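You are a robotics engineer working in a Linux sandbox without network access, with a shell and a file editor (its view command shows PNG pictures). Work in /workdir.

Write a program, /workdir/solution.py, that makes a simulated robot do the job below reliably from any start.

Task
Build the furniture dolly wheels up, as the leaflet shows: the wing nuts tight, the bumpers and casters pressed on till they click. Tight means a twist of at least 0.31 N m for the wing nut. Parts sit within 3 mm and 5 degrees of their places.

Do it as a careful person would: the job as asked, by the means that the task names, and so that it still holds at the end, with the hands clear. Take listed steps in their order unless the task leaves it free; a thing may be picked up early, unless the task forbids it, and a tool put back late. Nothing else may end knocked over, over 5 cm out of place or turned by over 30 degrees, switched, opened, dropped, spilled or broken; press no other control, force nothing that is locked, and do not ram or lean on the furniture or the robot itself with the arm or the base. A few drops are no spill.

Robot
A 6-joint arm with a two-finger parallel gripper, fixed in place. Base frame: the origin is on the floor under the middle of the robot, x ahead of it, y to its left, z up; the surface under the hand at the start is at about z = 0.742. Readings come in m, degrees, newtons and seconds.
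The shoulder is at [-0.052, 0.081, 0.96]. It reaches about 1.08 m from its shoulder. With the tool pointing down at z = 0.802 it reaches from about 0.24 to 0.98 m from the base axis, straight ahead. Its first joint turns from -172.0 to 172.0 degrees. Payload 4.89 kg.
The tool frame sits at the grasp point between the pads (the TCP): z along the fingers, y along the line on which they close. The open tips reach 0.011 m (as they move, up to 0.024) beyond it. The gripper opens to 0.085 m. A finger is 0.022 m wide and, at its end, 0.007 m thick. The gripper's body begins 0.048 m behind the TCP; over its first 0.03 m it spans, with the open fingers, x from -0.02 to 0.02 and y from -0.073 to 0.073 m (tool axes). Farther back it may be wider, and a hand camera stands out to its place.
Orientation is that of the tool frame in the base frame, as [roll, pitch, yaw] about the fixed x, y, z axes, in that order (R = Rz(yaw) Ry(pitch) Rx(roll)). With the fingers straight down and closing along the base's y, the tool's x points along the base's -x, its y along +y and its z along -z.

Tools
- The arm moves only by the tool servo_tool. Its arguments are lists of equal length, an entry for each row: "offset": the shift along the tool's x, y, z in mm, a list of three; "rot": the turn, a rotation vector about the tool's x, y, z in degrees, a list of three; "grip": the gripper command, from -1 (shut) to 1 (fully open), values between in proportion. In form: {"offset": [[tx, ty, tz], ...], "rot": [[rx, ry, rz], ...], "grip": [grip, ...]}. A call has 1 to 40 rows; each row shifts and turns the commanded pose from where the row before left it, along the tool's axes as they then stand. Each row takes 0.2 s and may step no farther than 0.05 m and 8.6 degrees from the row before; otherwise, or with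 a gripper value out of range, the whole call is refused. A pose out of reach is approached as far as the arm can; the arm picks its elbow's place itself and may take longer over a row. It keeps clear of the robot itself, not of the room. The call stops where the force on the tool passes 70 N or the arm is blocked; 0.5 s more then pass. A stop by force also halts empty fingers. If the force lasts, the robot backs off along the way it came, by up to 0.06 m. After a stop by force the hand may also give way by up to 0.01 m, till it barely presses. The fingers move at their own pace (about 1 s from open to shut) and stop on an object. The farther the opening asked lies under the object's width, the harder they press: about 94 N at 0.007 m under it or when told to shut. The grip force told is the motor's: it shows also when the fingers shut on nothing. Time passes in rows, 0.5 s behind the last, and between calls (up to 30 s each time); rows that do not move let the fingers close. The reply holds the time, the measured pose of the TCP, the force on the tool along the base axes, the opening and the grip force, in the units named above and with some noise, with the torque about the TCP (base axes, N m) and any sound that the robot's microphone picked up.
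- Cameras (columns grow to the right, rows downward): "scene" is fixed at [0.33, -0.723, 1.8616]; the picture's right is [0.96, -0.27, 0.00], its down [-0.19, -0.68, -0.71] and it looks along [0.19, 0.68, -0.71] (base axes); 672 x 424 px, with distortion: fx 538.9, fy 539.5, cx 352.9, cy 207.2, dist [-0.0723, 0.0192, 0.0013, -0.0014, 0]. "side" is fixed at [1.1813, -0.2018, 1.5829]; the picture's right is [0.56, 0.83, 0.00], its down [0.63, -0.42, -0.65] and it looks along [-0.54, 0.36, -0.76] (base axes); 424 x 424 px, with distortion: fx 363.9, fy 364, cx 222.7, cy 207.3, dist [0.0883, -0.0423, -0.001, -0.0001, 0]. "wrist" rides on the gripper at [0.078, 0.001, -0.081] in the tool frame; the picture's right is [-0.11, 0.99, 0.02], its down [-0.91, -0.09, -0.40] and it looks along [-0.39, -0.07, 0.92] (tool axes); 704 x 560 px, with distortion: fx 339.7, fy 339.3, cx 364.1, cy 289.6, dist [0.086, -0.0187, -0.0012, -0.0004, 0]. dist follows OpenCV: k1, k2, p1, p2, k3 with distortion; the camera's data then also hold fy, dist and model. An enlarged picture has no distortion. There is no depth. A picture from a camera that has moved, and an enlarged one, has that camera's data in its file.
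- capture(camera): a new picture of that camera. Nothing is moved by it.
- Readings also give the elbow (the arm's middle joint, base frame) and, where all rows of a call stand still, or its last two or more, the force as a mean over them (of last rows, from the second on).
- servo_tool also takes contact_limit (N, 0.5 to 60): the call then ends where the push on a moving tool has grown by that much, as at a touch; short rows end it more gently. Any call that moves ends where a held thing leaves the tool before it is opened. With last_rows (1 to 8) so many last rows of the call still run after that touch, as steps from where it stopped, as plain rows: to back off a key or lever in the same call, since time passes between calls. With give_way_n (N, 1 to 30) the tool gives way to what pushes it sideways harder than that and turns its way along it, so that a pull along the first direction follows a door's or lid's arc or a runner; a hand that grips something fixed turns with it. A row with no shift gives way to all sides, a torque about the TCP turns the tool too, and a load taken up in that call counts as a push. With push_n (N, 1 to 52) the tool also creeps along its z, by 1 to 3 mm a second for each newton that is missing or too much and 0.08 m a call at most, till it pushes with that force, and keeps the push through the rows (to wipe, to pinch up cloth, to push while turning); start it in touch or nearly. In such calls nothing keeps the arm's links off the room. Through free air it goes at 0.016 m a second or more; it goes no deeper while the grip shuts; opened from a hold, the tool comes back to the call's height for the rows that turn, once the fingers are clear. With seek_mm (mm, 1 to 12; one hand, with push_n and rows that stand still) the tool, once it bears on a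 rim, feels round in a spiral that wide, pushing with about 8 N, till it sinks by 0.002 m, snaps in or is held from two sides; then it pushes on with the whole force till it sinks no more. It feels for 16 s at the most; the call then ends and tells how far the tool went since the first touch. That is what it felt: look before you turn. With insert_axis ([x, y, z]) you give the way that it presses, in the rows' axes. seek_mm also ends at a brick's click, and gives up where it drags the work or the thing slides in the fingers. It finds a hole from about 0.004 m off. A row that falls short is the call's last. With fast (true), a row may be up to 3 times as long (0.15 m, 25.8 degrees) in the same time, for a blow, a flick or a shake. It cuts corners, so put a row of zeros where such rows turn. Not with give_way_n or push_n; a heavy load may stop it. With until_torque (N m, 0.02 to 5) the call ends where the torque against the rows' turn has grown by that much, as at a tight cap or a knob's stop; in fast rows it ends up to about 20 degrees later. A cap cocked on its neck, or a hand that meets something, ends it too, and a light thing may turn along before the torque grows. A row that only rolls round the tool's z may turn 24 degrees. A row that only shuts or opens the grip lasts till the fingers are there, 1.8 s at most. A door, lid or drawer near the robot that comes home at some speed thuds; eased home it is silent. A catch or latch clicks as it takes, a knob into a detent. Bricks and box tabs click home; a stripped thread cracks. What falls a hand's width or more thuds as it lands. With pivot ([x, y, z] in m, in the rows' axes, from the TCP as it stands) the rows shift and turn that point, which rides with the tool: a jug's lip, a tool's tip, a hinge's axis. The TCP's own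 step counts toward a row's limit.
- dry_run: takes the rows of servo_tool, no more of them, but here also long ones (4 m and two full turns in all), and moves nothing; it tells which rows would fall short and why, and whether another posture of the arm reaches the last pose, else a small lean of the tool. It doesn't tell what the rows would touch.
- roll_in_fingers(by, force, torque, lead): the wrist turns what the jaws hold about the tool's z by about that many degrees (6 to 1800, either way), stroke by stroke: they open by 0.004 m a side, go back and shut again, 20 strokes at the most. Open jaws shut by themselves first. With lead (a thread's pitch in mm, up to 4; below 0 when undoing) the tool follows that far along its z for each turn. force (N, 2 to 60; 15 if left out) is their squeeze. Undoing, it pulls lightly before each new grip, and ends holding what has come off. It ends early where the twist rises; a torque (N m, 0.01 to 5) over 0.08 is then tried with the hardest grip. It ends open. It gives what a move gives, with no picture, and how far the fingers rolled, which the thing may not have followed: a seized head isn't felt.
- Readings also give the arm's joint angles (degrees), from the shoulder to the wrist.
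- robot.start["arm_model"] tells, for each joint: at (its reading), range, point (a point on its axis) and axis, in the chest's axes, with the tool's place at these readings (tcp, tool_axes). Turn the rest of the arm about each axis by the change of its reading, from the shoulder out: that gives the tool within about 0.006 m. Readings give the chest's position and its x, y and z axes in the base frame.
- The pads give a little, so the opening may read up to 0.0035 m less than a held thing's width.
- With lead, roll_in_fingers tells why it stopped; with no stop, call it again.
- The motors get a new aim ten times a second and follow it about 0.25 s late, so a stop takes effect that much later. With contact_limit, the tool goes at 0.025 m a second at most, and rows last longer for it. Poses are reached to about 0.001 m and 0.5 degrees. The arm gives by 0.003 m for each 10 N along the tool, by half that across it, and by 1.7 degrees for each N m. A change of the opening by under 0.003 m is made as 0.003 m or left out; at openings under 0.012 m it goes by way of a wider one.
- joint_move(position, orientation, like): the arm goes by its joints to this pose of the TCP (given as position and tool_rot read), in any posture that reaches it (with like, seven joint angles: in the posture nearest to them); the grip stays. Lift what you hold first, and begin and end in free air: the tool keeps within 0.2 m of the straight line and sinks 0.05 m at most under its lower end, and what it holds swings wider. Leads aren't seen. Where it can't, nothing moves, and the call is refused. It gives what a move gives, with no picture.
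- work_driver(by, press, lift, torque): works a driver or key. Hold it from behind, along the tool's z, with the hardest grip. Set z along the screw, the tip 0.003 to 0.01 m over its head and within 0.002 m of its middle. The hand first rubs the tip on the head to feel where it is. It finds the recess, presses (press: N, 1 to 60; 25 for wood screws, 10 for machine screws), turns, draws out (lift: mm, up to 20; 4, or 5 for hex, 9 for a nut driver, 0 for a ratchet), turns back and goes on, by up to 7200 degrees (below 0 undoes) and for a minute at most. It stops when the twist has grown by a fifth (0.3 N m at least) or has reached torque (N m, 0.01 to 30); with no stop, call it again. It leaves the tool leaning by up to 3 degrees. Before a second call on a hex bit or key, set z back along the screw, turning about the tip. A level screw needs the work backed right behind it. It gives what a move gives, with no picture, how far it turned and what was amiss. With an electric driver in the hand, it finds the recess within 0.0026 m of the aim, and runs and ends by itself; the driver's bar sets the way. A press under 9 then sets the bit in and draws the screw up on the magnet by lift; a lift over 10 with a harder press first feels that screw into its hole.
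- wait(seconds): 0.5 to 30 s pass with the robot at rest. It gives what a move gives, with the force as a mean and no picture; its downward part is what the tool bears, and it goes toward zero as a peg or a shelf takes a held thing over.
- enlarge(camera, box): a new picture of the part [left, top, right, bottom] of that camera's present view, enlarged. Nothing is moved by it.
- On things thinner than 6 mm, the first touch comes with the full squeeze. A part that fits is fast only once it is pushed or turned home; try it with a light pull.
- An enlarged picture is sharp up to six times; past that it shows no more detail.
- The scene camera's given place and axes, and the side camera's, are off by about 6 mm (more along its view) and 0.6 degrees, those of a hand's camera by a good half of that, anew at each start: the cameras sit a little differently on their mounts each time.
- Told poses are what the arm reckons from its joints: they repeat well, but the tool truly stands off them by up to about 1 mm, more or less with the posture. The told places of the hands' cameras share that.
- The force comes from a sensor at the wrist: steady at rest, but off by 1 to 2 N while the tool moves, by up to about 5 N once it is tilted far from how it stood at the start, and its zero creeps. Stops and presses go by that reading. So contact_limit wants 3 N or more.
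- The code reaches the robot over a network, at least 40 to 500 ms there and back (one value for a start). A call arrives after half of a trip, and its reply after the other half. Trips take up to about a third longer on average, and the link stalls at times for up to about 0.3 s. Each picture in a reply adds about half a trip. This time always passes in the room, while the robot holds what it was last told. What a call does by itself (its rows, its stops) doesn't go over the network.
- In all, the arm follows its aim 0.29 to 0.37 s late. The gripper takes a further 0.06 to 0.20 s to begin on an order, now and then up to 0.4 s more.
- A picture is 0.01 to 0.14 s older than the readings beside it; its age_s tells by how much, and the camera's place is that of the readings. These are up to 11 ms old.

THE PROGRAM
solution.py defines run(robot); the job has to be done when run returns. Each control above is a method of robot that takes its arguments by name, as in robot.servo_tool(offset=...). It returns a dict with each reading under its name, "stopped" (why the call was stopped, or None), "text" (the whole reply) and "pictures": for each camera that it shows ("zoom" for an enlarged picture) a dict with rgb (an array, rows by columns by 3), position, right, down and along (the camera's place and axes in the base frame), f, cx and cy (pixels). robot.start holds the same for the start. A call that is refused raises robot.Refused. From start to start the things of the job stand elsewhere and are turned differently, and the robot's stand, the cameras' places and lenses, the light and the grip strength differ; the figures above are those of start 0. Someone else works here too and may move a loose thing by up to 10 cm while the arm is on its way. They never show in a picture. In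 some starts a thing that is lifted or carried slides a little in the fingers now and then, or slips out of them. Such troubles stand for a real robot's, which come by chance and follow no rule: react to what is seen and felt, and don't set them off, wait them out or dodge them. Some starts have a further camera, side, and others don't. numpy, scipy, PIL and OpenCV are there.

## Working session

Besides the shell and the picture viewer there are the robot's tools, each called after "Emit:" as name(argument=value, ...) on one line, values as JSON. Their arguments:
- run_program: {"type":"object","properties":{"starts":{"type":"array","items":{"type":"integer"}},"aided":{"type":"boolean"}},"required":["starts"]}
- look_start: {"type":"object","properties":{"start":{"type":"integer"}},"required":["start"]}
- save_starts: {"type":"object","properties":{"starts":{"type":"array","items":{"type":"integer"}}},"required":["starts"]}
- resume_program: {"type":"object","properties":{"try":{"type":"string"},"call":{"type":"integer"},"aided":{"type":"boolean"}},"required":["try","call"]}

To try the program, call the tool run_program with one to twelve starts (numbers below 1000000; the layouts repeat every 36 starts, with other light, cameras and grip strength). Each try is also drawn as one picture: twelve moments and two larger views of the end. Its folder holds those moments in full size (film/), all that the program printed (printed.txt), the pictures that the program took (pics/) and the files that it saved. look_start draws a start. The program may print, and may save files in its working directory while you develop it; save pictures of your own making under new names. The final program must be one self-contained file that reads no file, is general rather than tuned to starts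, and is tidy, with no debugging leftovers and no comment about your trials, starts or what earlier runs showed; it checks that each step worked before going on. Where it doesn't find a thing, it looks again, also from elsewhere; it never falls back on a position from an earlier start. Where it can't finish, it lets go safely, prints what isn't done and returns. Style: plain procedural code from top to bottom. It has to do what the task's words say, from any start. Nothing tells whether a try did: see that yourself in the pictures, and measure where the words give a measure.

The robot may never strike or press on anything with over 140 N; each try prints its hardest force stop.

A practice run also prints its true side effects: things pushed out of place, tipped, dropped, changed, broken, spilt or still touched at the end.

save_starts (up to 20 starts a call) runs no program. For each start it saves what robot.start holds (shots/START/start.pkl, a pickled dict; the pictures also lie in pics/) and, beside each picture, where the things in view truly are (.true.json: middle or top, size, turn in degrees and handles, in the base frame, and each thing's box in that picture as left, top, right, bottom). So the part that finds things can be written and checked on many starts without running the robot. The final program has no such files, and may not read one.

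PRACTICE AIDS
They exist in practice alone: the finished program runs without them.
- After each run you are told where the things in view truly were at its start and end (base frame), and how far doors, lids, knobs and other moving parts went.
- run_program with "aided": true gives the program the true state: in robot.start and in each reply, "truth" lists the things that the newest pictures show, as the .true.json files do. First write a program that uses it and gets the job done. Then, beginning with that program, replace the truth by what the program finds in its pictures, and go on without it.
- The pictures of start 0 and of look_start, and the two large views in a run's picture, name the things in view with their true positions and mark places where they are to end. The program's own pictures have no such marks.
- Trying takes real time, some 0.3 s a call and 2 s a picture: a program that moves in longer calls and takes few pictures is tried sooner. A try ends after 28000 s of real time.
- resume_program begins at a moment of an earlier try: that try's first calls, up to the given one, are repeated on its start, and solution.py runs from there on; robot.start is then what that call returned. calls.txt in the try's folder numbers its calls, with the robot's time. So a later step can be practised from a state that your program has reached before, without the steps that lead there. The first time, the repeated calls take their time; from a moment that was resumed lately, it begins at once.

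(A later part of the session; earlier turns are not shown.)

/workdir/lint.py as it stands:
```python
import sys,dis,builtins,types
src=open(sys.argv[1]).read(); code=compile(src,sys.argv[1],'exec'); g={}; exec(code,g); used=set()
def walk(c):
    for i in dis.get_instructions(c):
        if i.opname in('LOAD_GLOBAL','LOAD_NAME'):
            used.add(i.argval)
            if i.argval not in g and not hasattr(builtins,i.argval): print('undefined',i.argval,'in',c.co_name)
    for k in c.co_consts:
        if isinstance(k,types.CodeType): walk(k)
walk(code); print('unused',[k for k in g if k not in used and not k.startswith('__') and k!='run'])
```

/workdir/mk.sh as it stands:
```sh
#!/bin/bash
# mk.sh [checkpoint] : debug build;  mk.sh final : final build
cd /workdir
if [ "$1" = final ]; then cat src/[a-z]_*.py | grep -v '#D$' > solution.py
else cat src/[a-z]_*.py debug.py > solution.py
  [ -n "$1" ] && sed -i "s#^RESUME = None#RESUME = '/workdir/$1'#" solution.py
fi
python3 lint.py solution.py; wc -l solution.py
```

```bash
cd /workdir && cat src/g_plan.py src/i_main.py debug.py
```

```text
# ---------------------------------------------------------------- keeping clear of things

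def obstacles(skip=None):
    """Points all over everything known, but for one loose part."""
    return np.vstack([cloud(name, T) for name, T in things(skip)])


def hand_boxes(opening):
    """The hand, with its camera and some room to spare behind the fingers, as boxes in the tool frame."""
    x, y, z = at(arm["mount"])
    return finger_boxes(opening) + [(-22, 22, -45, 45, -80, -46), (-44, 44, -46, 46, -305, -75),
                                    (30, x + 34, y - 22, y + 22, -155, z + 8), (-70, -30, -26, 26, -145, -78)]


def clearance(T, opening, others, load=False, floor=0.0):
    """How far the hand and wrist (and their load, if asked) stay from the other things and from a floor over the table."""
    if not in_reach(T):
        return -1.0
    boxes = np.array(hand_boxes(opening), float)
    bodies = [(T, boxes[:, 0::2], boxes[:, 1::2])]
    if load and arm["held"]:
        points = shapes[arm["held"]["kind"]]["cloud"]
        bodies.append((T @ arm["held"]["grip"], points.min(0)[None], points.max(0)[None]))
    (swing, _, _, _), (out, up) = posture(T)
    joints = apply(shift(*arm["base"]) @ rz(swing), [(out, 0, up), (out, arm["aside"] / 2, up), (out, arm["aside"], up)])
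    lowest = [np.minimum(low * frame[2, :3], high * frame[2, :3]).sum(1).min() + frame[2, 3] for frame, low, high in bodies]
    lowest = min(joints[0, 2] - WRIST, *lowest)
    least = min(40.0, lowest - world["level"] - floor)
    points = others[others[:, 2] > lowest - least]
    least = min(least, norm(points[points[:, 2] > joints[0, 2] - WRIST - 40, None] - joints, axis=2).min(initial=999) - WRIST)
    for frame, low, high in bodies:
        local = apply(inv(frame), points)
        local = local[((local > low.min(0) - least) & (local < high.max(0) + least)).all(1), None]
        least = min(least, norm(np.maximum(np.maximum(low - local, local - high), 0), axis=2).min(initial=999))
    return least


def drawn_in(T, distance):
    """T brought toward the robot by a distance, and further if it is out of reach."""
    inward = -unit((at(T) - arm["base"]) * [1, 1, 0])
    poses = [shift(*(distance + more) * inward) @ T for more in range(0, 200, 5)]
    return next((P for P in poses if in_reach(P)), poses[0])


def route(A, B, others):
    """The lowest way from A to B that clears the things, as a list of stops; or None.

    Between its ends it stays higher than loose parts reach, as they may have been moved.
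    """
    ends = [(end, 0.7 * clearance(end, arm["gap"], others, True)) for end in (A, B)]

    def free(T, wanted):
        close = [room for end, room in ends if apart(at(T), at(end)) < 15 and norm((T - end)[:3, :3]) < 0.1]
        floor = 0 if min(apart(at(T), at(A)), apart(at(T), at(B))) < 40 else 28
        return clearance(T, arm["gap"], others, True, floor) > max(0, min([wanted] + close))

    ways = sorted(itertools.product((0, 120), (0, 120), (-999, 0, 25, 55, 90, 140, 220, 320)), key=lambda w: sum(w[:2]) + max(w[2], -1))
    for wanted, (inward, then, rise) in itertools.product((14, 5), ways):
        height = min(max(A[2, 3], B[2, 3]) + rise, max(A[2, 3], B[2, 3], world["level"] + 400))
        first, last = (raised(T, max(0, height - T[2, 3])) for T in (A, B))
        stops = [drawn_in(first, 0), drawn_in(first, inward), drawn_in(last, then), drawn_in(last, 0), B]
        stops = [T for before, T in zip([A] + stops, stops) if norm(T - before) > 1e-6] or [B]
        if all(free(T, wanted) for before, stop in zip([A] + stops, stops) for T in path(before, stop, 15, 5)):
            return stops
    return None


def travel(T):
    stops = route(arm["aim"], T, obstacles())
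    if stops is None:
        log("no route", clearance(arm["aim"], arm["gap"], obstacles(), True), clearance(T, arm["gap"], obstacles(), True))  #D
        raise Setback("the hand has no free way")
    go(*stops)


def backed(T, distance):
    return T @ shift(0, 0, -distance)


def elbow_room(T, opening, others):
    """The room round the fingers at T and on the way there; they may come close to what lies under them."""
    here = clearance(T, opening, others)
    if here < 0.3 or not in_reach(raised(T, 30)):
        return -1.0
    return min([here + 4] + [clearance(P, opening, others) for P in (raised(T, 5), raised(T, 25), backed(T, 30), backed(T, HOVER))])


def awkwardness(T):
    """A cost that grows as the hand leans and as its camera is turned away from the robot's side."""
    (_, pitch, side, roll), _ = posture(T)
    return between(T[:3, 2], -UP) / 10 + (roll / 110) ** 2 + (side / 45) ** 4


# ---------------------------------------------------------------- choosing a grip

def pinch(point, heading, tilt, width, past):
    """A grip whose fingertips reach past a point."""
    return backed(hand(point, heading, tilt), tip_depth(width) - past)


def low_pinch(point, heading, tilt, width):
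    """A grip on an upright line through point; the pads' lowest corner comes down to that point's height."""
    side, corner = np.copysign(1, tilt), min(11.0, 1.5 / np.tan(np.radians(abs(tilt)) + 1e-6))
    return hand(apply(shift(*point) @ rz(heading), [-side * corner, 0, 0]), heading, tilt) @ shift(-11 * side, 0, -tip_depth(width))


def grips(part):
    """The ways to take a part: (tool pose in the part's frame, width, cost, whether it can be fitted so)."""
    kind, s, product = part["kind"], world["scale"], itertools.product
    around, tilts = range(0, 360, 15), (0, 12, -12, 24, -24, 36, 44)
    if kind == "bumper":
        return [(low_pinch([0, 0, 3], heading, tilt, 44 * s), 44 * s, 0, True) for heading, tilt in product(around, tilts)]
    if kind == "batten":
        return [(low_pinch([x, 0, 5], heading, tilt, 40 * s), 40 * s, abs(x) / 15, True)
                for x, heading, tilt in product((0, 25, -25, 60, -60), (0, 180), tilts)]
    if kind == "washer":
        below = min(4.0, part["T"][2, 3] - ground(at(part["T"])) - 0.5)
        return [(pinch([0, 0, 0], heading, tilt, 30 * s, below), 30 * s, 0, True) for heading, tilt in product(around, tilts)]
    if kind == "nut":
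        by_hub = [(low_pinch([0, 0, 2.5], heading + skew, tilt, 19 * s), 19 * s, abs(skew) / 10, tilt == 0)
                  for heading, skew, tilt in product((0, 180), (0, 18, -18), tilts)]
        by_wings = [(low_pinch([0, 0, 9 * s], heading, tilt, 42 * s), 42 * s, 1, False)
                    for heading, tilt in product((90, -90), tilts)]
        return by_hub + by_wings
    by_fork = [(pinch(np.array([5, 0, 28]) * s, heading, tilt, 28 * s, 10), 28 * s, abs(tilt) / 5, True)
               for heading, tilt in product((0, 180), (0, 20, -20, 40, -40, -65))]
    on_side = [rx(-90 * side) @ rz(90 * side) for side in (1, -1)]    # z: the side that lies up; x: along the stem
    slants = ((0, 18), (0, 8), (180, 12), (180, 24), (180, 36), (180, 44))
    by_disc = [(side @ rx(lean) @ pinch([0.5 + abs(lean) / 13, 0, 0], heading, tilt, 32 * s, 7 - abs(lean) / 10), 32 * s,
                abs(lean) / 10, False)
               for side, lean, (heading, tilt) in product(on_side, (0, 13, -13, 26, -26), slants)]
    by_stem = [(side @ rx(lean) @ pinch([14 + 0.3 * tilt * (heading == 0), 0, 0], heading, tilt, 10 * s, 5), 10 * s, 2, False)
               for side, lean, (heading, tilt) in product(on_side, (0, 15, -15, 30, -30, 42, -42), slants + ((0, 30),))]
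    by_wheel = [(shift(*np.array(AXLE) * s) @ ry(skew) @ side @ pinch([0, 0, 0], heading, tilt, 50 * s, 8), 50 * s,
                 abs(skew - 15) / 20, heading == 0)
                for side, skew, heading, tilt in product(on_side, (-5, 10, 25, 38), (0, 180), tilts)]
    return by_fork if abs(part["T"][2, 1]) < 0.7 else by_disc + by_stem + by_wheel


def rough_grips(part):
    """Level pinches across whatever a part offers as it lies; they only serve to move it."""
    points, found = apply(part["T"], shapes[part["kind"]]["points"]), []
    for heading in bearing(part["T"][:3, 0]) + np.arange(0, 360, 10):
        local = apply(rz(-heading), points)
        left, right = (local[side * local[:, 1] > (side * local[:, 1]).max() - 0.7].mean(0) for side in (1, -1))
        width, slant = np.ptp(local[:, 1]), between(left - right, np.array([0, 1, 0]))
        low = max(min(left[2], right[2]) - 6, local[:, 2].min() + 1, ground(points.mean(0)) + 0.8)
        for along, tilt in itertools.product((0, 6, -6), (0, 20, -20, 35, -35, -50)) if width < 70 and slant < 25 else ():
            point = apply(rz(heading), [(left[0] + right[0]) / 2 + along, (left[1] + right[1]) / 2, low])
            found.append((inv(part["T"]) @ low_pinch(point, heading, tilt, width), width, 3 + slant / 5 + abs(along) / 2, False))
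    return found


def free_spots(part):
    """Rest poses for a part on bare bits of the table that the hand reaches with ease."""
    kind, others, spots = part["kind"], KDTree(obstacles(part)[:, :2]), []
    poses = rest_poses(kind, np.zeros(3), range(0, 360, 20))
    outlines = np.array([cloud(kind, T)[::15, :2] for T in poses])
    for place in apply(world["bench"], np.mgrid[-600:601:30, -240:241:30, 0:1].reshape(3, -1).T):
        inside = cv2.pointPolygonTest(world["table"], tuple(place[:2]), True) - 0.7 * shapes[kind]["radius"]
        if 450 < apart(place, arm["base"]) < 850 and inside > 10 and others.query(place[:2])[0] > 30:
            rooms = others.query(outlines + place[:2])[0].min(1)
            cost = apart(place, at(part["T"])) - 15 * np.minimum(rooms, 45).mean() - 2 * min(inside, 60)
            spots.append((cost, len(spots), [shift(*place) @ T for T, room in zip(poses, rooms) if room > 8]))
    return [T for _, _, choice in sorted(spot for spot in spots if spot[2])[:7:3] for T in choice]


def tipped(kind, spots, grip):
    """(pose, cost) just over the spots, tipped where a hand in this grip would lean too far: the part topples back."""
    options = []
    for T, limit in itertools.product(spots, (50, 33)):
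        fingers = (T @ grip)[:3, 2]
        excess = np.clip(between(fingers, -UP) - limit, 0, 45)
        P = turned(T, excess * unit(np.cross(fingers, -UP)), centre(kind, T))
        options.append((raised(P, 2 + cloud(kind, T)[:, 2].min() - cloud(kind, P)[:, 2].min()), excess / 6))
    return options


def goals(kind, grip, seat):
    """Where a part may go in this grip: (pose on the deck, cost). A lying caster may be stood up in any free socket."""
    if kind == "batten":
        return [(seat @ rz(yaw), 0) for yaw in (0, 180)]
    if kind == "caster" and grip[2, 2] < -0.99:
        return [(seat, 0)]
    seats = free_seats(kind) if kind == "caster" else [seat]
    return [(T @ rz(yaw), 3 * (apart(at(T), at(seat)) > 1)) for T in seats for yaw in range(0, 360, 10)]


def best_goal(options, grip, opening, others):
    """Of the (pose, cost) options for a part held so, the one that is easiest on the hand; or None."""
    best, least = None, np.inf
    for cost, _, T in sorted((cost + awkwardness(T @ grip), k, T) for k, (T, cost) in enumerate(options)):
        if cost >= least:
            break
        room = elbow_room(T @ grip, opening, others)
        if room > 1.5 and cost + max(0, 6 - room) < least:
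            best, least = T, cost + max(0, 6 - room)
    return best


def stop_short(kind, grip, width):
    """How far over its seat a part is let go: the fingers may reach below it, and a caster must not click in askew."""
    if kind == "caster":
        return 0.0 if grip[2, 2] < -0.99 else 4.0
    tips = apply(grip, [(x, y * (width / 2 + 7), tip_depth(width)) for x in (11, -11) for y in (1, -1)])
    return max(0.0, 2.0 - tips[:, 2].min())


def plan_move(part, seat=None):
    """How to take a part, and where to: onto the seat, or else to a spot where it can be taken better; or None."""
    kind, others, options, spots = part["kind"], obstacles(part), [], None
    faces = rest_poses(kind, np.zeros(3), [0])
    for (grip, width, cost, fits), spare in itertools.product(grips(part) + rough_grips(part), (14, 7)):
        T, fits = part["T"] @ grip, fits and seat is not None and not part["askew"]
        if T[2, 2] < -0.55 and in_reach(T, 12):
            detour = 0 if fits else 12 + max(0, min(between((face @ grip)[:3, 2], -UP) for face in faces) - 40) / 5
            options.append((cost + awkwardness(T) + detour + 2 * (spare < 14), len(options), grip, width, fits, spare))
    best = None
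    for cost, _, grip, width, fits, spare in sorted(options):
        if best and cost >= best["cost"]:
            break
        room = elbow_room(part["T"] @ grip, width + spare, others)
        cost += 1.5 * max(0, 6 - room) + 10 * sum(norm((part["T"] @ grip - T) * [30, 30, 30, 1]) < 12 for T in world["tried"])
        if room < 1 or best and cost >= best["cost"]:
            continue
        if fits:
            short = stop_short(kind, grip, width)
            ends = [(raised(world["deck"] @ T, short), extra) for T, extra in goals(kind, grip, seat)]
            goal = best_goal(ends, grip, width + 12, others)
            goal = None if goal is None else inv(world["deck"]) @ raised(goal, -short)
        else:
            spots = spots or free_spots(part)
            goal = best_goal(tipped(kind, spots, grip), grip, width + 12, others)
        if goal is not None:
            best = dict(cost=cost, grip=grip, width=width, opening=width + spare, room=room, seat=goal if fits else None)
    return best


# ---------------------------------------------------------------- the job

NEAR_STATIONS = [(azimuth, 620, 260) for azimuth in (-33, 0, 33)]
MORE_STATIONS = ([(azimuth, 800, 130) for azimuth in (-48, -24, 0, 24, 48)]
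                 + [(azimuth, 560, 130) for azimuth in (45, 15, -15, -45)])
SEARCHES = ((NEAR_STATIONS, False), (NEAR_STATIONS, True), (MORE_STATIONS, False), (MORE_STATIONS, True))


def beside(kind, T, gap):
    """The loose parts that come within gap of a part in this pose, seen from above."""
    tree = KDTree(cloud(kind, T)[:, :2])
    return [part for part in world["loose"] if tree.query(cloud(part["kind"], part["T"])[:, :2])[0].min() < gap]


def next_move(kind, seat):
    """The part to take next and the plan for it: one that is in the way, else one of the kind; looks again for those."""
    for stations, thorough in (([], False),) + SEARCHES:
        survey(stations, [kind], thorough)
        parts = [part for part in world["loose"] if part["kind"] == kind]
        parts.sort(key=lambda part: (part["T"][2, 2] < 0.98, apart(at(part["T"]), arm["base"])))
        neighbours = [other for part in parts for other in beside(kind, part["T"], 40) if other["kind"] != kind]
        strays = [part for part in beside("deck", world["deck"], 3) if part["T"][2, 3] > world["level"] + 15]
        for part in beside(kind, world["deck"] @ seat, 6) + strays + parts + neighbours:
            plan = plan_move(part, seat if part["kind"] == kind else None)
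            log("plan", part["kind"], at(inv(world["deck"]) @ part["T"]).round(), *((plan["width"], plan["room"], plan["cost"], posture(part["T"] @ plan["grip"])[0].round(), plan["seat"] is not None and posture(world["deck"] @ plan["seat"] @ plan["grip"])[0].round()) if plan else [None]))  #D
            if plan:
                return part, plan
    return None, None


def mount(kind, seat):
    """One attempt to fill a seat; a part that lies badly is only moved. Tells whether there was anything to try."""
    if "in work" not in world:
        if "lost" in world:
            look_round(*world.pop("lost"))
        part, plan = next_move(kind, seat)
        if not plan:
            return False
        world["tried"].append(part["T"] @ plan["grip"])
        pick(part, plan)
        world["tried"].clear()
        if plan["seat"] is None:
            put_aside()
            return True
        world["in work"], world["tight"], arm["clicked"] = plan["seat"], False, False
        slide_on(plan["seat"])
        if kind == "nut":
            start_thread()
        if kind == "caster" and plan["grip"][2, 2] < -0.99:
            press()
        let_go()
    done = fasten(kind)
    seat = world.pop("in work")
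    if not done:
        world.setdefault("lost", (kind, at(world["deck"] @ seat)))
        raise Setback("the %s is not on its place" % kind)
    world.pop("lost", None)
    return True


def free_hand():
    """After a setback: lays down what is still held and brings the open hand into free air."""
    try:
        if arm["held"]:
            world.pop("in work", None)
            return put_aside()
    except Setback:
        held, arm["held"] = arm["held"], None
        if held:
            feel(placed(arm["aim"], np.r_[at(arm["aim"])[:2], world["level"] + 25]), 4, 5)
            world["lost"] = held["kind"], at(arm["T"] @ held["grip"])
    set_fingers(arm["gap"] + 12)
    if clearance(arm["aim"], OPEN, obstacles(), floor=30) < 30:
        feel(drawn_in(raised(arm["aim"], HOVER), 0), 15, 5)


def explore():
    if not find_deck():
        raise Setback("the deck is not to be seen")
    find_leaflet()
    for stations, thorough in SEARCHES[:2]:
        survey(stations, list(SEATS), thorough)
    world["table"] = cv2.convexHull(obstacles()[:, :2].astype(np.float32))


def build():
    for kind in SEATS:
        for _ in range(30):
            if not free_seats(kind):
                break
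            checkpoint()  #D
            try:
                if not mount(kind, free_seats(kind)[0]):
                    print("No %s is found that the hand can take." % kind)
                    return
            except Setback as setback:
                print("Trying again: %s." % setback)
                free_hand()
        if free_seats(kind):
            raise Setback("too many attempts with the %ss" % kind)


def run(robot):
    wake(robot)
    try:
        explore()
        build()
    except (Setback, robot.Refused) as setback:
        print("Giving up: %s." % setback)
    try:
        if "deck" in world:
            free_hand()
            travel(lookout(outward(at(world["deck"])), 500, 150))
    except (Setback, robot.Refused) as setback:
        print("The hand stays where it is: %s." % setback)
    left = ["%d x %s" % (count, kind) for kind in SEATS
            if (count := len(SEATS[kind]) - [name for name, _ in world["built"]].count(kind))]
    print("Not done: " + ", ".join(left) + "." if left else "The dolly is built.")


import pickle, time, builtins, traceback
RESUME = None
DBG = dict(calls=0, file=None, t0=time.time())
def log(*a):
    np.set_printoptions(precision=1, suppress=True, linewidth=200)
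    if DBG["file"] is None: DBG["file"] = open("log.txt", "w")
    builtins.print("%d %.0fs" % (DBG["calls"], arm.get("clock", 0)), *[round(float(x), 2) if isinstance(x, (float, np.floating)) else x for x in a], flush=True, file=DBG["file"])
def print(*a):
    log("##", *a); builtins.print(DBG["calls"], a[0].replace("Trying again: ", "")[:44], flush=True)
    DBG["setbacks"] = DBG.get("setbacks", 0) + 1
    if DBG["setbacks"] == LIMIT: raise Setback("debug limit")
LIMIT = 9
class Counted:
    def __init__(s, robot): s.r = robot; s.start = robot.start; s.Refused = robot.Refused
    def __getattr__(s, name):
        def call(**k):
            reply = getattr(s.r, name)(**k); DBG["calls"] += 1
            return reply
        return call
def checkpoint():
    log("checkpoint", "real %.0f cpu %.0f" % (time.time() - DBG["t0"], time.process_time()))
    pickle.dump(dict(arm={k: v for k, v in arm.items() if k != "robot"} | dict(lens=dict(arm["lens"], rgb=np.zeros(arm["lens"]["rgb"].shape[:2] + (0,)))), world=world, calls=DBG["calls"]), open("ck%d.pkl" % DBG["calls"], "wb"))
_run = run
def run(robot):
    global wake, explore
    if RESUME:
        def wake(robot):
            d = pickle.load(open(RESUME, "rb")); arm.update(clicked=False); arm.update(d["arm"], robot=robot); world.update(d["world"]); DBG["calls"] = d["calls"]
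            build_shapes(world["scale"]); upgrade()
        def explore(): pass
    try:
        _run(Counted(robot))
    except Exception:
        log(traceback.format_exc()); raise
    finally:
        checkpoint()

def upgrade():
    for k, v in {"tried": [], "rack score": 0.7, "bench": world["deck"]}.items(): world.setdefault(k, v)
    for p in world["loose"]: p.setdefault("askew", False)
    if "lost" in world and not isinstance(world["lost"], tuple): world["lost"] = next(k for k in SEATS if free_seats(k)), world["lost"]
    world.setdefault("tight", False)
```

```bash
cd /workdir && cat src/h_work.py
```

```text
# ---------------------------------------------------------------- taking and putting down

def confirm(part, views):
    """Looks at a part again from where the hand is; with earlier views its height and lean are fitted too."""
    kind, name = part["kind"], shown(part["kind"], part["T"])
    pivot = centre(name, part["T"])
    yaws = {"batten": (0, 1, -1), "nut": (0, 10, -10), "caster": (0, 6, -6)}.get(kind, (0,))
    if views:
        view = screened(look(cloud(name, part["T"]), 6), pivot, shapes[name]["radius"], things(part))
        T, _ = fit(shapes[name], part["T"], views + [view], (3, 3, 3, 3, 3, 5), 2.5)
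        if abs(centre(name, T)[2] - pivot[2]) < 3.5 and between(T[2, :3], part["T"][2, :3]) < 4:
            T, _ = fit(shapes[name], part["T"], [view], (3, 3, 0, 0, 0, 5))
        score = agreement(shapes[name], T, [view])
    else:
        T, score, view = pin_down(name, [turned(part["T"], UP * yaw, pivot) for yaw in yaws], 10, things(part))
        score = agreement(shapes[name], T, [view])
    log("confirm", kind, at(T) - at(part["T"]), rotvec(T @ inv(part["T"])), score)  #D
    if score < LIKELY:
        lose(part)
        raise Setback("the %s is not where it was seen" % kind)
    if kind in ("bumper", "washer"):
        T = T @ rz(-bearing((inv(part["T"]) @ T)[:3, 0]))
    part.update(T=T, score=max(score, part["score"]))
    return views + [view]


def pick(part, plan):
    """Brings the open fingers round a part, looking at it twice on the way, shuts them and lifts it."""
    kind, grip, width = part["kind"], plan["grip"], plan["width"]
    travel(backed(part["T"] @ grip, HOVER))
    set_fingers(plan["opening"])
    views = confirm(part, [])
    above = apply(inv(grip), shapes[kind]["cloud"])[:, 2].min()
    go(backed(part["T"] @ grip, min(HOVER - 20, tip_depth(width) - above + 12)))
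    confirm(part, views)
    if elbow_room(part["T"] @ grip, plan["opening"], obstacles(part)) < 0.3:
        raise Setback("there is no room for the fingers")
    lose(part)
    if feel(part["T"] @ grip, 6, 5) and norm(at(arm["T"]) - at(part["T"] @ grip)) > 2.5:
        raise Setback("the fingers met something beside the %s" % kind)
    set_fingers(width - 6 if kind == "washer" else 0)
    log("gripped", kind, arm["gap"], width, arm["squeeze"], at(arm["T"]) - at(part["T"] @ grip))  #D
    if not (arm["opening"] + 2 if plan["seat"] is None else width - 4) < arm["gap"] < width + 3:
        raise Setback("the fingers did not shut on the %s" % kind)
    shape, view = shapes[shown(kind, part["T"])], look(cloud(kind, part["T"]), 6)
    T = shift(*view["tool"][:3, 1] * (inv(grip) - inv(view["tool"]) @ part["T"])[1, 3]) @ part["T"]
    lean, skews = (3, (0, 9, -9, 18, -18)) if kind == "caster" or part["askew"] else (0, (0,))
    T, score = max((fit(shape, turned(T, UP * skew, at(T)), [view], (2, 2, 0, lean, lean, 5)) for skew in skews),
                   key=lambda result: result[1])
    seen, score = fit(shape, T, [view], (3, 1, 3, 3, 5, 5), axes=view["tool"])
    log("in hand", at(T) - at(part["T"]), rotvec(T @ inv(part["T"])), at(seen) - at(T), rotvec(seen @ inv(T)), score)  #D
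    if score < LIKELY:
        plan["seat"] = None
    arm["held"] = dict(part, grip=inv(view["tool"]) @ T, seen=inv(view["tool"]) @ seen, score=score, width=width, swing=0)
    if part["askew"] and feel(raised(arm["aim"], 15), 6):
        let_go()
        raise Setback("the %s is caught" % kind)
    del world["lost"]
    go(raised(view["tool"], 22 + STEM * (shown(kind, T) != kind)), step=15)


def swung(angle):
    """A caster turned about its axle; held by the wheel, its fork hangs so."""
    return turned(np.eye(4), [0, angle, 0], shapes["caster"]["middle"])


def check_grip():
    """Sees whether the held part has slid in the fingers, and follows it."""
    held = arm["held"]
    kind, shape = held["kind"], shapes[held["kind"]]
    by_wheel = kind == "caster" and held["width"] > 40
    view = look(cloud(kind, arm["T"] @ held["grip"]), 10 + 10 * by_wheel)
    view["screens"] = view["screens"][:1]
    tool, slack, pads = view["tool"], (3, 1, 3, 3, 5, 5), [0, 0, tip_depth(held["width"]) - 6]

    def best(starts):
        return max((fit(shape, start, [view], slack, 2.5, tool) for start in starts), key=lambda result: result[1])

    swings = [swung(angle) for angle in (range(-40, 41, 4) if by_wheel else [0])]
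    T, score = best(tool @ held["seen"] @ swing for swing in swings)
    if score < held["score"] - 0.12:
        other, _ = best(tool @ shift(x, 0, z) @ turned(held["seen"], [0, pitch, 0], pads) for x, z, pitch in
                        itertools.product((0, 3, -3, 6, -6, 10, -10), (0, 4, 8, -4), (0, 9, -9, 20, -20)))
        T, score = max(best(other @ swing for swing in swings), (T, score + 0.03), key=lambda result: result[1])
    # The distance from the lens is the least sure measure; take it so that the slide is the most nearly downward.
    ray, moved = unit(centre(kind, T) - at(eye_of(view))), centre(kind, T) - centre(kind, tool @ held["seen"])
    doubt = 40 / shape["radius"]
    seen = inv(tool) @ shift(*-ray * np.clip(moved[:2] @ ray[:2] / (ray[:2] @ ray[:2]), -doubt, doubt)) @ T
    if kind in ("bumper", "washer"):
        seen = seen @ rz(-bearing((inv(held["seen"]) @ seen)[:3, 0]))
    if by_wheel:
        held["swing"] = rotvec(inv(held["seen"]) @ seen)[1]
        seen = seen @ swung(-held["swing"])
    slide = seen @ inv(held["seen"])
    log("check grip", at(seen) - at(held["seen"]), rotvec(slide), score, arm["gap"], held["swing"])  #D
    if score < LIKELY or abs(arm["gap"] - held["width"]) > 4.5:
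        raise Setback("the %s has turned in the fingers" % kind)
    if norm(centre(kind, seen) - centre(kind, held["seen"])) > 0.7 or norm(rotvec(slide)) > (0.4 if kind == "batten" else 2):
        held.update(grip=slide @ held["grip"], seen=seen)


def let_go():
    """Opens the fingers and backs out."""
    held, arm["held"] = arm["held"], None
    set_fingers(held["width"] + 12)
    go(backed(arm["aim"], HOVER))


def put_aside():
    """Lays the held part on a free spot and looks how it has come to lie."""
    held = arm["held"]
    kind, grip = held["kind"], inv(held["grip"])
    spots = free_spots(dict(held, T=arm["T"] @ held["grip"]))
    goal = best_goal(tipped(kind, spots, grip), grip, held["width"] + 12, obstacles())
    if goal is None:
        raise Setback("there is no room to lay the %s down" % kind)
    log("aside", at(inv(world["deck"]) @ goal), goal[2, :3], posture(goal @ grip)[0])  #D
    travel(raised(goal, 30) @ grip)
    feel(raised(goal, -2.5) @ grip, 4, 4)
    let_go()
    look_round(kind, at(goal), 80)


# ---------------------------------------------------------------- fitting the parts

def free_seats(kind):
    """The places that still lack this kind of part, as poses on the deck."""
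    seats = [shift(*np.array(place) * world["scale"]) for place in SEATS[kind]]
    return [seat for seat in seats if not any(name == kind and apart(at(T), at(seat)) < 5 for name, T in world["built"])]


def check_deck():
    """Fits the deck to what the camera sees from here; tells whether it is still about where it was."""
    view = screened(look(), at(world["deck"]), 300, things())
    T, score = fit(shapes["deck"], world["deck"], [view], (3, 3, 0, 0, 0, 1.5), 5)
    log("check deck", at(T) - at(world["deck"]), rotvec(T @ inv(world["deck"]))[2], score)  #D
    if score > 0.6:
        world["deck"] = T
    return score > 0.6


def find_deck_again():
    travel(hand(at(world["deck"]) + [0, 0, 400], outward(at(world["deck"]))))
    guesses = [world["deck"] @ rz(yaw) for yaw in range(-60, 61, 2)]
    for T in search(shapes["deck"], guesses, look(), 160):
        T, score, _ = pin_down("deck", [T @ rz(yaw / 2) for yaw in range(-3, 4)], 15,
                               [(kind, T @ seat) for kind, seat in world["built"]])
        log("deck again", at(T) - at(world["deck"]), score)  #D
        if score > 0.6:
            world["deck"] = T
            return
    raise Setback("the deck is not to be seen")


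def line_up(seat):
    """Carries the held part over a seat, and measures the pin, bolts or socket that it is to go on."""
    held = arm["held"]
    kind, s = held["kind"], world["scale"]
    name, doubt = {"bumper": ("pin", 2.5), "caster": ("socket", 6)}.get(kind, ("bolt", 2.5))
    marks = [shift(seat[0, 3] + x * s, seat[1, 3], 0) for x in ((BOLT[0], -BOLT[0]) if kind == "batten" else (0,))]
    for again in (False, True):
        if again:
            find_deck_again()
        above, others = raised(world["deck"] @ seat, ENTRY[kind] * s + 20) @ inv(held["grip"]), obstacles()
        ahead = rz(bearing(above[:3, 1]) - 90)
        stands = [shift(*apply(ahead, way)) @ above for way in
                  ((0, 0, 0), (30, 0, 5), (0, 45, 10), (0, -45, 10), (55, 0, 30), (0, 55, 60), (0, -55, 60), (0, 0, 70))]
        stands = [T for T in stands if clearance(T, arm["gap"], others, load=True) > 8] or [above]
        points = np.vstack([cloud(name, world["deck"] @ mark @ shift(4 * x, 4 * y, 0)) for mark in marks for x, y in CORNERS])
        travel(max(stands, key=lambda T: in_sight(sight(T), points).mean()))
        check_grip()
        if not check_deck():
            continue
        found = [pin_down(name, [world["deck"] @ mark], doubt + 0.5) for mark in marks]
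        ways = [at(T) - at(world["deck"] @ mark) for mark, (T, score, _) in zip(marks, found) if score > LIKELY]
        log("marks", [(at(T) - at(world["deck"] @ mark)).round(1).tolist() + [round(float(score), 2)] for mark, (T, score, _) in zip(marks, found)])  #D
        if ways and norm(np.mean(ways, axis=0)) < doubt:
            world["deck"] = shift(*np.mean(ways, axis=0)) @ world["deck"]
        return
    raise Setback("the deck cannot be made out under the hand")


def wiggle(home, radius):
    """Bears lightly on the held part and moves it in a small circle over its home, so that it finds its way."""
    middle = raised(home, arm["T"][2, 3] - home[2, 3] - 2)
    send([shift(*apply(rz(angle), [radius, 0, 0])) @ middle for angle in range(0, 451, 30)] + [middle] * 2, loaded=True)


def slide_on(seat):
    """Lowers the held part onto a seat, as far as it goes without force."""
    held = arm["held"]
    kind, entry = held["kind"], ENTRY[held["kind"]] * world["scale"]
    for attempt in range(3):
        line_up(seat)
        T, short = world["deck"] @ seat, stop_short(kind, inv(held["grip"]), held["width"])
        home = T @ inv(held["grip"])
        over = shift(*apply(T, -entry * UP) - apply(T @ swung(held["swing"]), -entry * UP)) @ home
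        go(raised(over, entry + 18), raised(over, entry + 4))
        if held["swing"]:    # the stem's tip goes into the socket's mouth, and the caster is righted about it
            feel(raised(over, entry - 3), 8)
            log("tip in", at(arm["T"]) - at(over), arm["force"])  #D
            feel(raised(home, entry - 4), 10)
            log("righted", at(arm["T"]) - at(home), arm["force"])  #D
        for radius in (0, 0.9, 1.8):
            if radius:
                wiggle(home, radius)
            feel(raised(home, short - 1), 8 if kind in ("batten", "caster") else 5, 4 if kind == "batten" else 2)
            left = arm["T"][2, 3] - home[2, 3]
            log("slid on", at(arm["T"]) - at(home), entry, short, arm["force"])  #D
            if left < (entry - 2 + 0.4 * (attempt + radius) if kind == "nut" else short + 2.5):
                return
        go(raised(arm["aim"], entry + 18 - left))
    raise Setback("the %s does not go on" % kind)


def press():
    """Presses straight down, harder and harder, till it has clicked, and eases off again."""
    start = T = arm["aim"]
    send([start] * 3, loaded=True)
    zero = arm["force"]
    for wanted in (22, 34, 46, 54, 60, 64, 67):
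        force = arm["force"] - zero
        T = shift(*0.15 * force[:2], -0.42 * (wanted - force[2])) @ T
        if arm["clicked"] or send(path(arm["aim"], T, 4) + [T] * 3, loaded=True)["stopped"]:
            break
        log("press", wanted, arm["force"] - zero, at(arm["T"]) - at(start), arm["clicked"])  #D
    go(placed(start, at(arm["T"])), step=8, loaded=True)


def press_bumper(T):
    """Presses on a bumper that sits on its pin, with the shut fingertips."""
    top = hand(at(T) + (16 * world["scale"] + tip_depth(0)) * UP, outward(at(T)))
    set_fingers(0)
    go(raised(top, 20))
    if feel(raised(top, -4), 5):
        press()


def press_caster(T):
    """Takes a caster that stands loose in its socket by the fork, turns it along the batten and presses it home."""
    s = world["scale"]
    home = placed(world["deck"], at(T))
    by_fork = [pinch(np.array([5, 0, 28]) * s, heading, 0, 28 * s, 10) for heading in (0, 180)]
    grip = min(by_fork, key=lambda G: max(abs(wrist_roll(P @ G)) for P in (T, home)))
    travel(backed(T @ grip, HOVER))
    set_fingers(28 * s + 16)
    if feel(T @ grip, 6, 5) and norm(at(arm["T"]) - at(T @ grip)) > 2.5:
        raise Setback("the fingers met something beside the caster")
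    set_fingers(0)
    if not -4 < arm["gap"] - 28 * s < 3:
        raise Setback("the fingers did not shut on the caster")
    rough = wrist_roll(T @ grip) - wrist_roll(home @ grip)
    angle = rough + wrap(rotvec(home @ grip @ inv(arm["aim"]))[2] - rough)
    send([turned(arm["aim"], a * UP, at(T)) for a in np.linspace(0, angle, int(abs(angle) / 7) + 2)])
    press()
    set_fingers(28 * s + 16)


def wrist_roll(T):
    return posture(T)[0][3]


def rolled(T, roll):
    return T @ rz(roll - wrist_roll(T))


def roll_rows(roll):
    """Rows that only roll the wrist, to this angle."""
    way = roll - wrist_roll(arm["aim"])
    return [arm["aim"] @ rz(angle) for angle in np.linspace(0, way, int(abs(way) / 23) + 2)[1:]]


def start_thread():
    """Turns the held nut, lightly pressed, about the bolt, so that the thread takes it."""
    start, axis = raised(arm["aim"], -2), at(arm["T"] @ arm["held"]["grip"])
    way = min(165 - wrist_roll(start), 200)
    angles = np.linspace(0, way, int(abs(way) / 7) + 2)
    send([raised(turned(start, -UP * angle, axis), -angle / 270) for angle in angles], loaded=True, until_torque=0.3)
    log("thread", way, start[2, 3] + 2 - arm["T"][2, 3], arm["force"], arm["twist"])  #D


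def screw_down(T, seat):
    """Spins a started nut down, with the fingers as a loose fork round its wings, and tightens it."""
    s = world["scale"]
    fork, wide = 19 * s + 4, 42 * s + 10
    low = hand(at(world["deck"] @ seat) + (tip_depth(fork) + 4 * s) * UP, bearing(T[:3, 0]))
    low = rolled(low, max(wrap(wrist_roll(low) + 101, 180) - 101, -160))
    go(raised(low, 45))
    set_fingers(wide)
    if feel(low, 6, 5):
        raise Setback("the fingers met something beside the nut")
    set_fingers(fork)
    for _ in range(18):
        if "torque" in (send(roll_rows(30), until_torque=0.2)["stopped"] or ""):
            tight = tighten()
            set_fingers(wide)
            return tight
        log("stroke", at(arm["T"]) - at(low), arm["force"], arm["twist"], arm["gap"], wrist_roll(arm["T"]))  #D
        rows = [arm["aim"]] + roll_rows(-160) + [rolled(low, -160)] * 2
        send(rows, [wide] * (len(rows) - 1) + [fork])
    set_fingers(wide)
    return False


def tighten():
    """Grips the nut and turns it in small steps till the twist is there, bearing down so that the deck stays put."""
    start = arm["aim"] @ rz(-3)
    send([start] * 3)
    zero, twists = arm["twist"], [0.0]
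    set_fingers(0, loaded=True)
    for angle in np.arange(0, min(165 - wrist_roll(start), 120), 3):
        send([raised(start @ rz(angle), -7)] * 3, loaded=True)
        twists.append(arm["twist"] - zero)
        log("tighten", angle, wrist_roll(arm["T"]), at(arm["T"]) - at(start), arm["force"], twists[-1], arm["gap"])  #D
        if min(twists[-2:]) > 1.7 * TIGHT:
            break
    send([arm["T"]] * 2, loaded=True)
    return min(twists[-2:]) > 1.7 * TIGHT


def on_seat(kind, seat):
    """Looks down on a seat; gives the pose of the part that is on it, or None."""
    name, place = shown(kind, seat), at(world["deck"] @ seat)
    travel(hand(place + (shapes[name]["cloud"][:, 2].max() + (130 if kind == "batten" else 60)) * UP, outward(place)))
    set_fingers(OPEN)
    if not check_deck():
        find_deck_again()
        raise Setback("the deck has moved")
    yaws = {"nut": range(0, 180, 12), "caster": range(0, 360, 10)}.get(kind, [0])
    home = raised(world["deck"] @ seat, {"nut": 4, "caster": 1, "bumper": 1}.get(kind, 0))
    others = [(other, T) for other, T in things() if apart(at(T), at(home)) > 5]
    T, score, view = pin_down(name, [home @ rz(yaw) for yaw in yaws], 6, others)
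    if kind == "nut":
        ray = centre(name, T) - at(eye_of(view))
        T = shift(*ray * ((at(home) - at(T))[:2] @ ray[:2]) / (ray[:2] @ ray[:2])) @ T
    if kind in ("nut", "caster"):
        T, score = fit(shapes[name], T, [view], (0.3, 0.3, 3, 1, 1, 5) if kind == "nut" else (3, 3, 0, 5, 5, 5))
    log("on seat", kind, at(T) - at(world["deck"] @ seat), rotvec(inv(home) @ T), score)  #D
    return T if score > LIKELY and apart(at(T), at(home)) < 3 and abs(T[2, 3] - home[2, 3]) < 8 else None


def fasten(kind):
    """Makes the part on the seat in work fast, and lists it as built; tells whether a part was there.

    A caster that has only been stood up in another socket is listed as loose.
    """
    seat = world["in work"]
    for _ in range(4):
        T = on_seat(kind, seat)
        if T is None:
            return False
        if apart(at(seat), at(free_seats(kind)[0])) > 1:
            return bool(add_part(kind, T, 1.0))
        fast = {"bumper": arm["clicked"], "caster": arm["clicked"], "nut": world["tight"]}.get(kind, True)
        if fast and T[2, 3] - (world["deck"] @ seat)[2, 3] < 3:
            world["built"].append((kind, placed(inv(world["deck"]) @ T, at(seat))))
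            return True
        if kind == "bumper":
            press_bumper(T)
        elif kind == "nut":
            world["tight"] = screw_down(T, seat)
        else:
            press_caster(T)
        go(backed(arm["aim"], HOVER))
    raise Setback("the %s does not go home" % kind)
```

```bash
cd /workdir && ./mk.sh
```

```text
unused []
1774 solution.py
```

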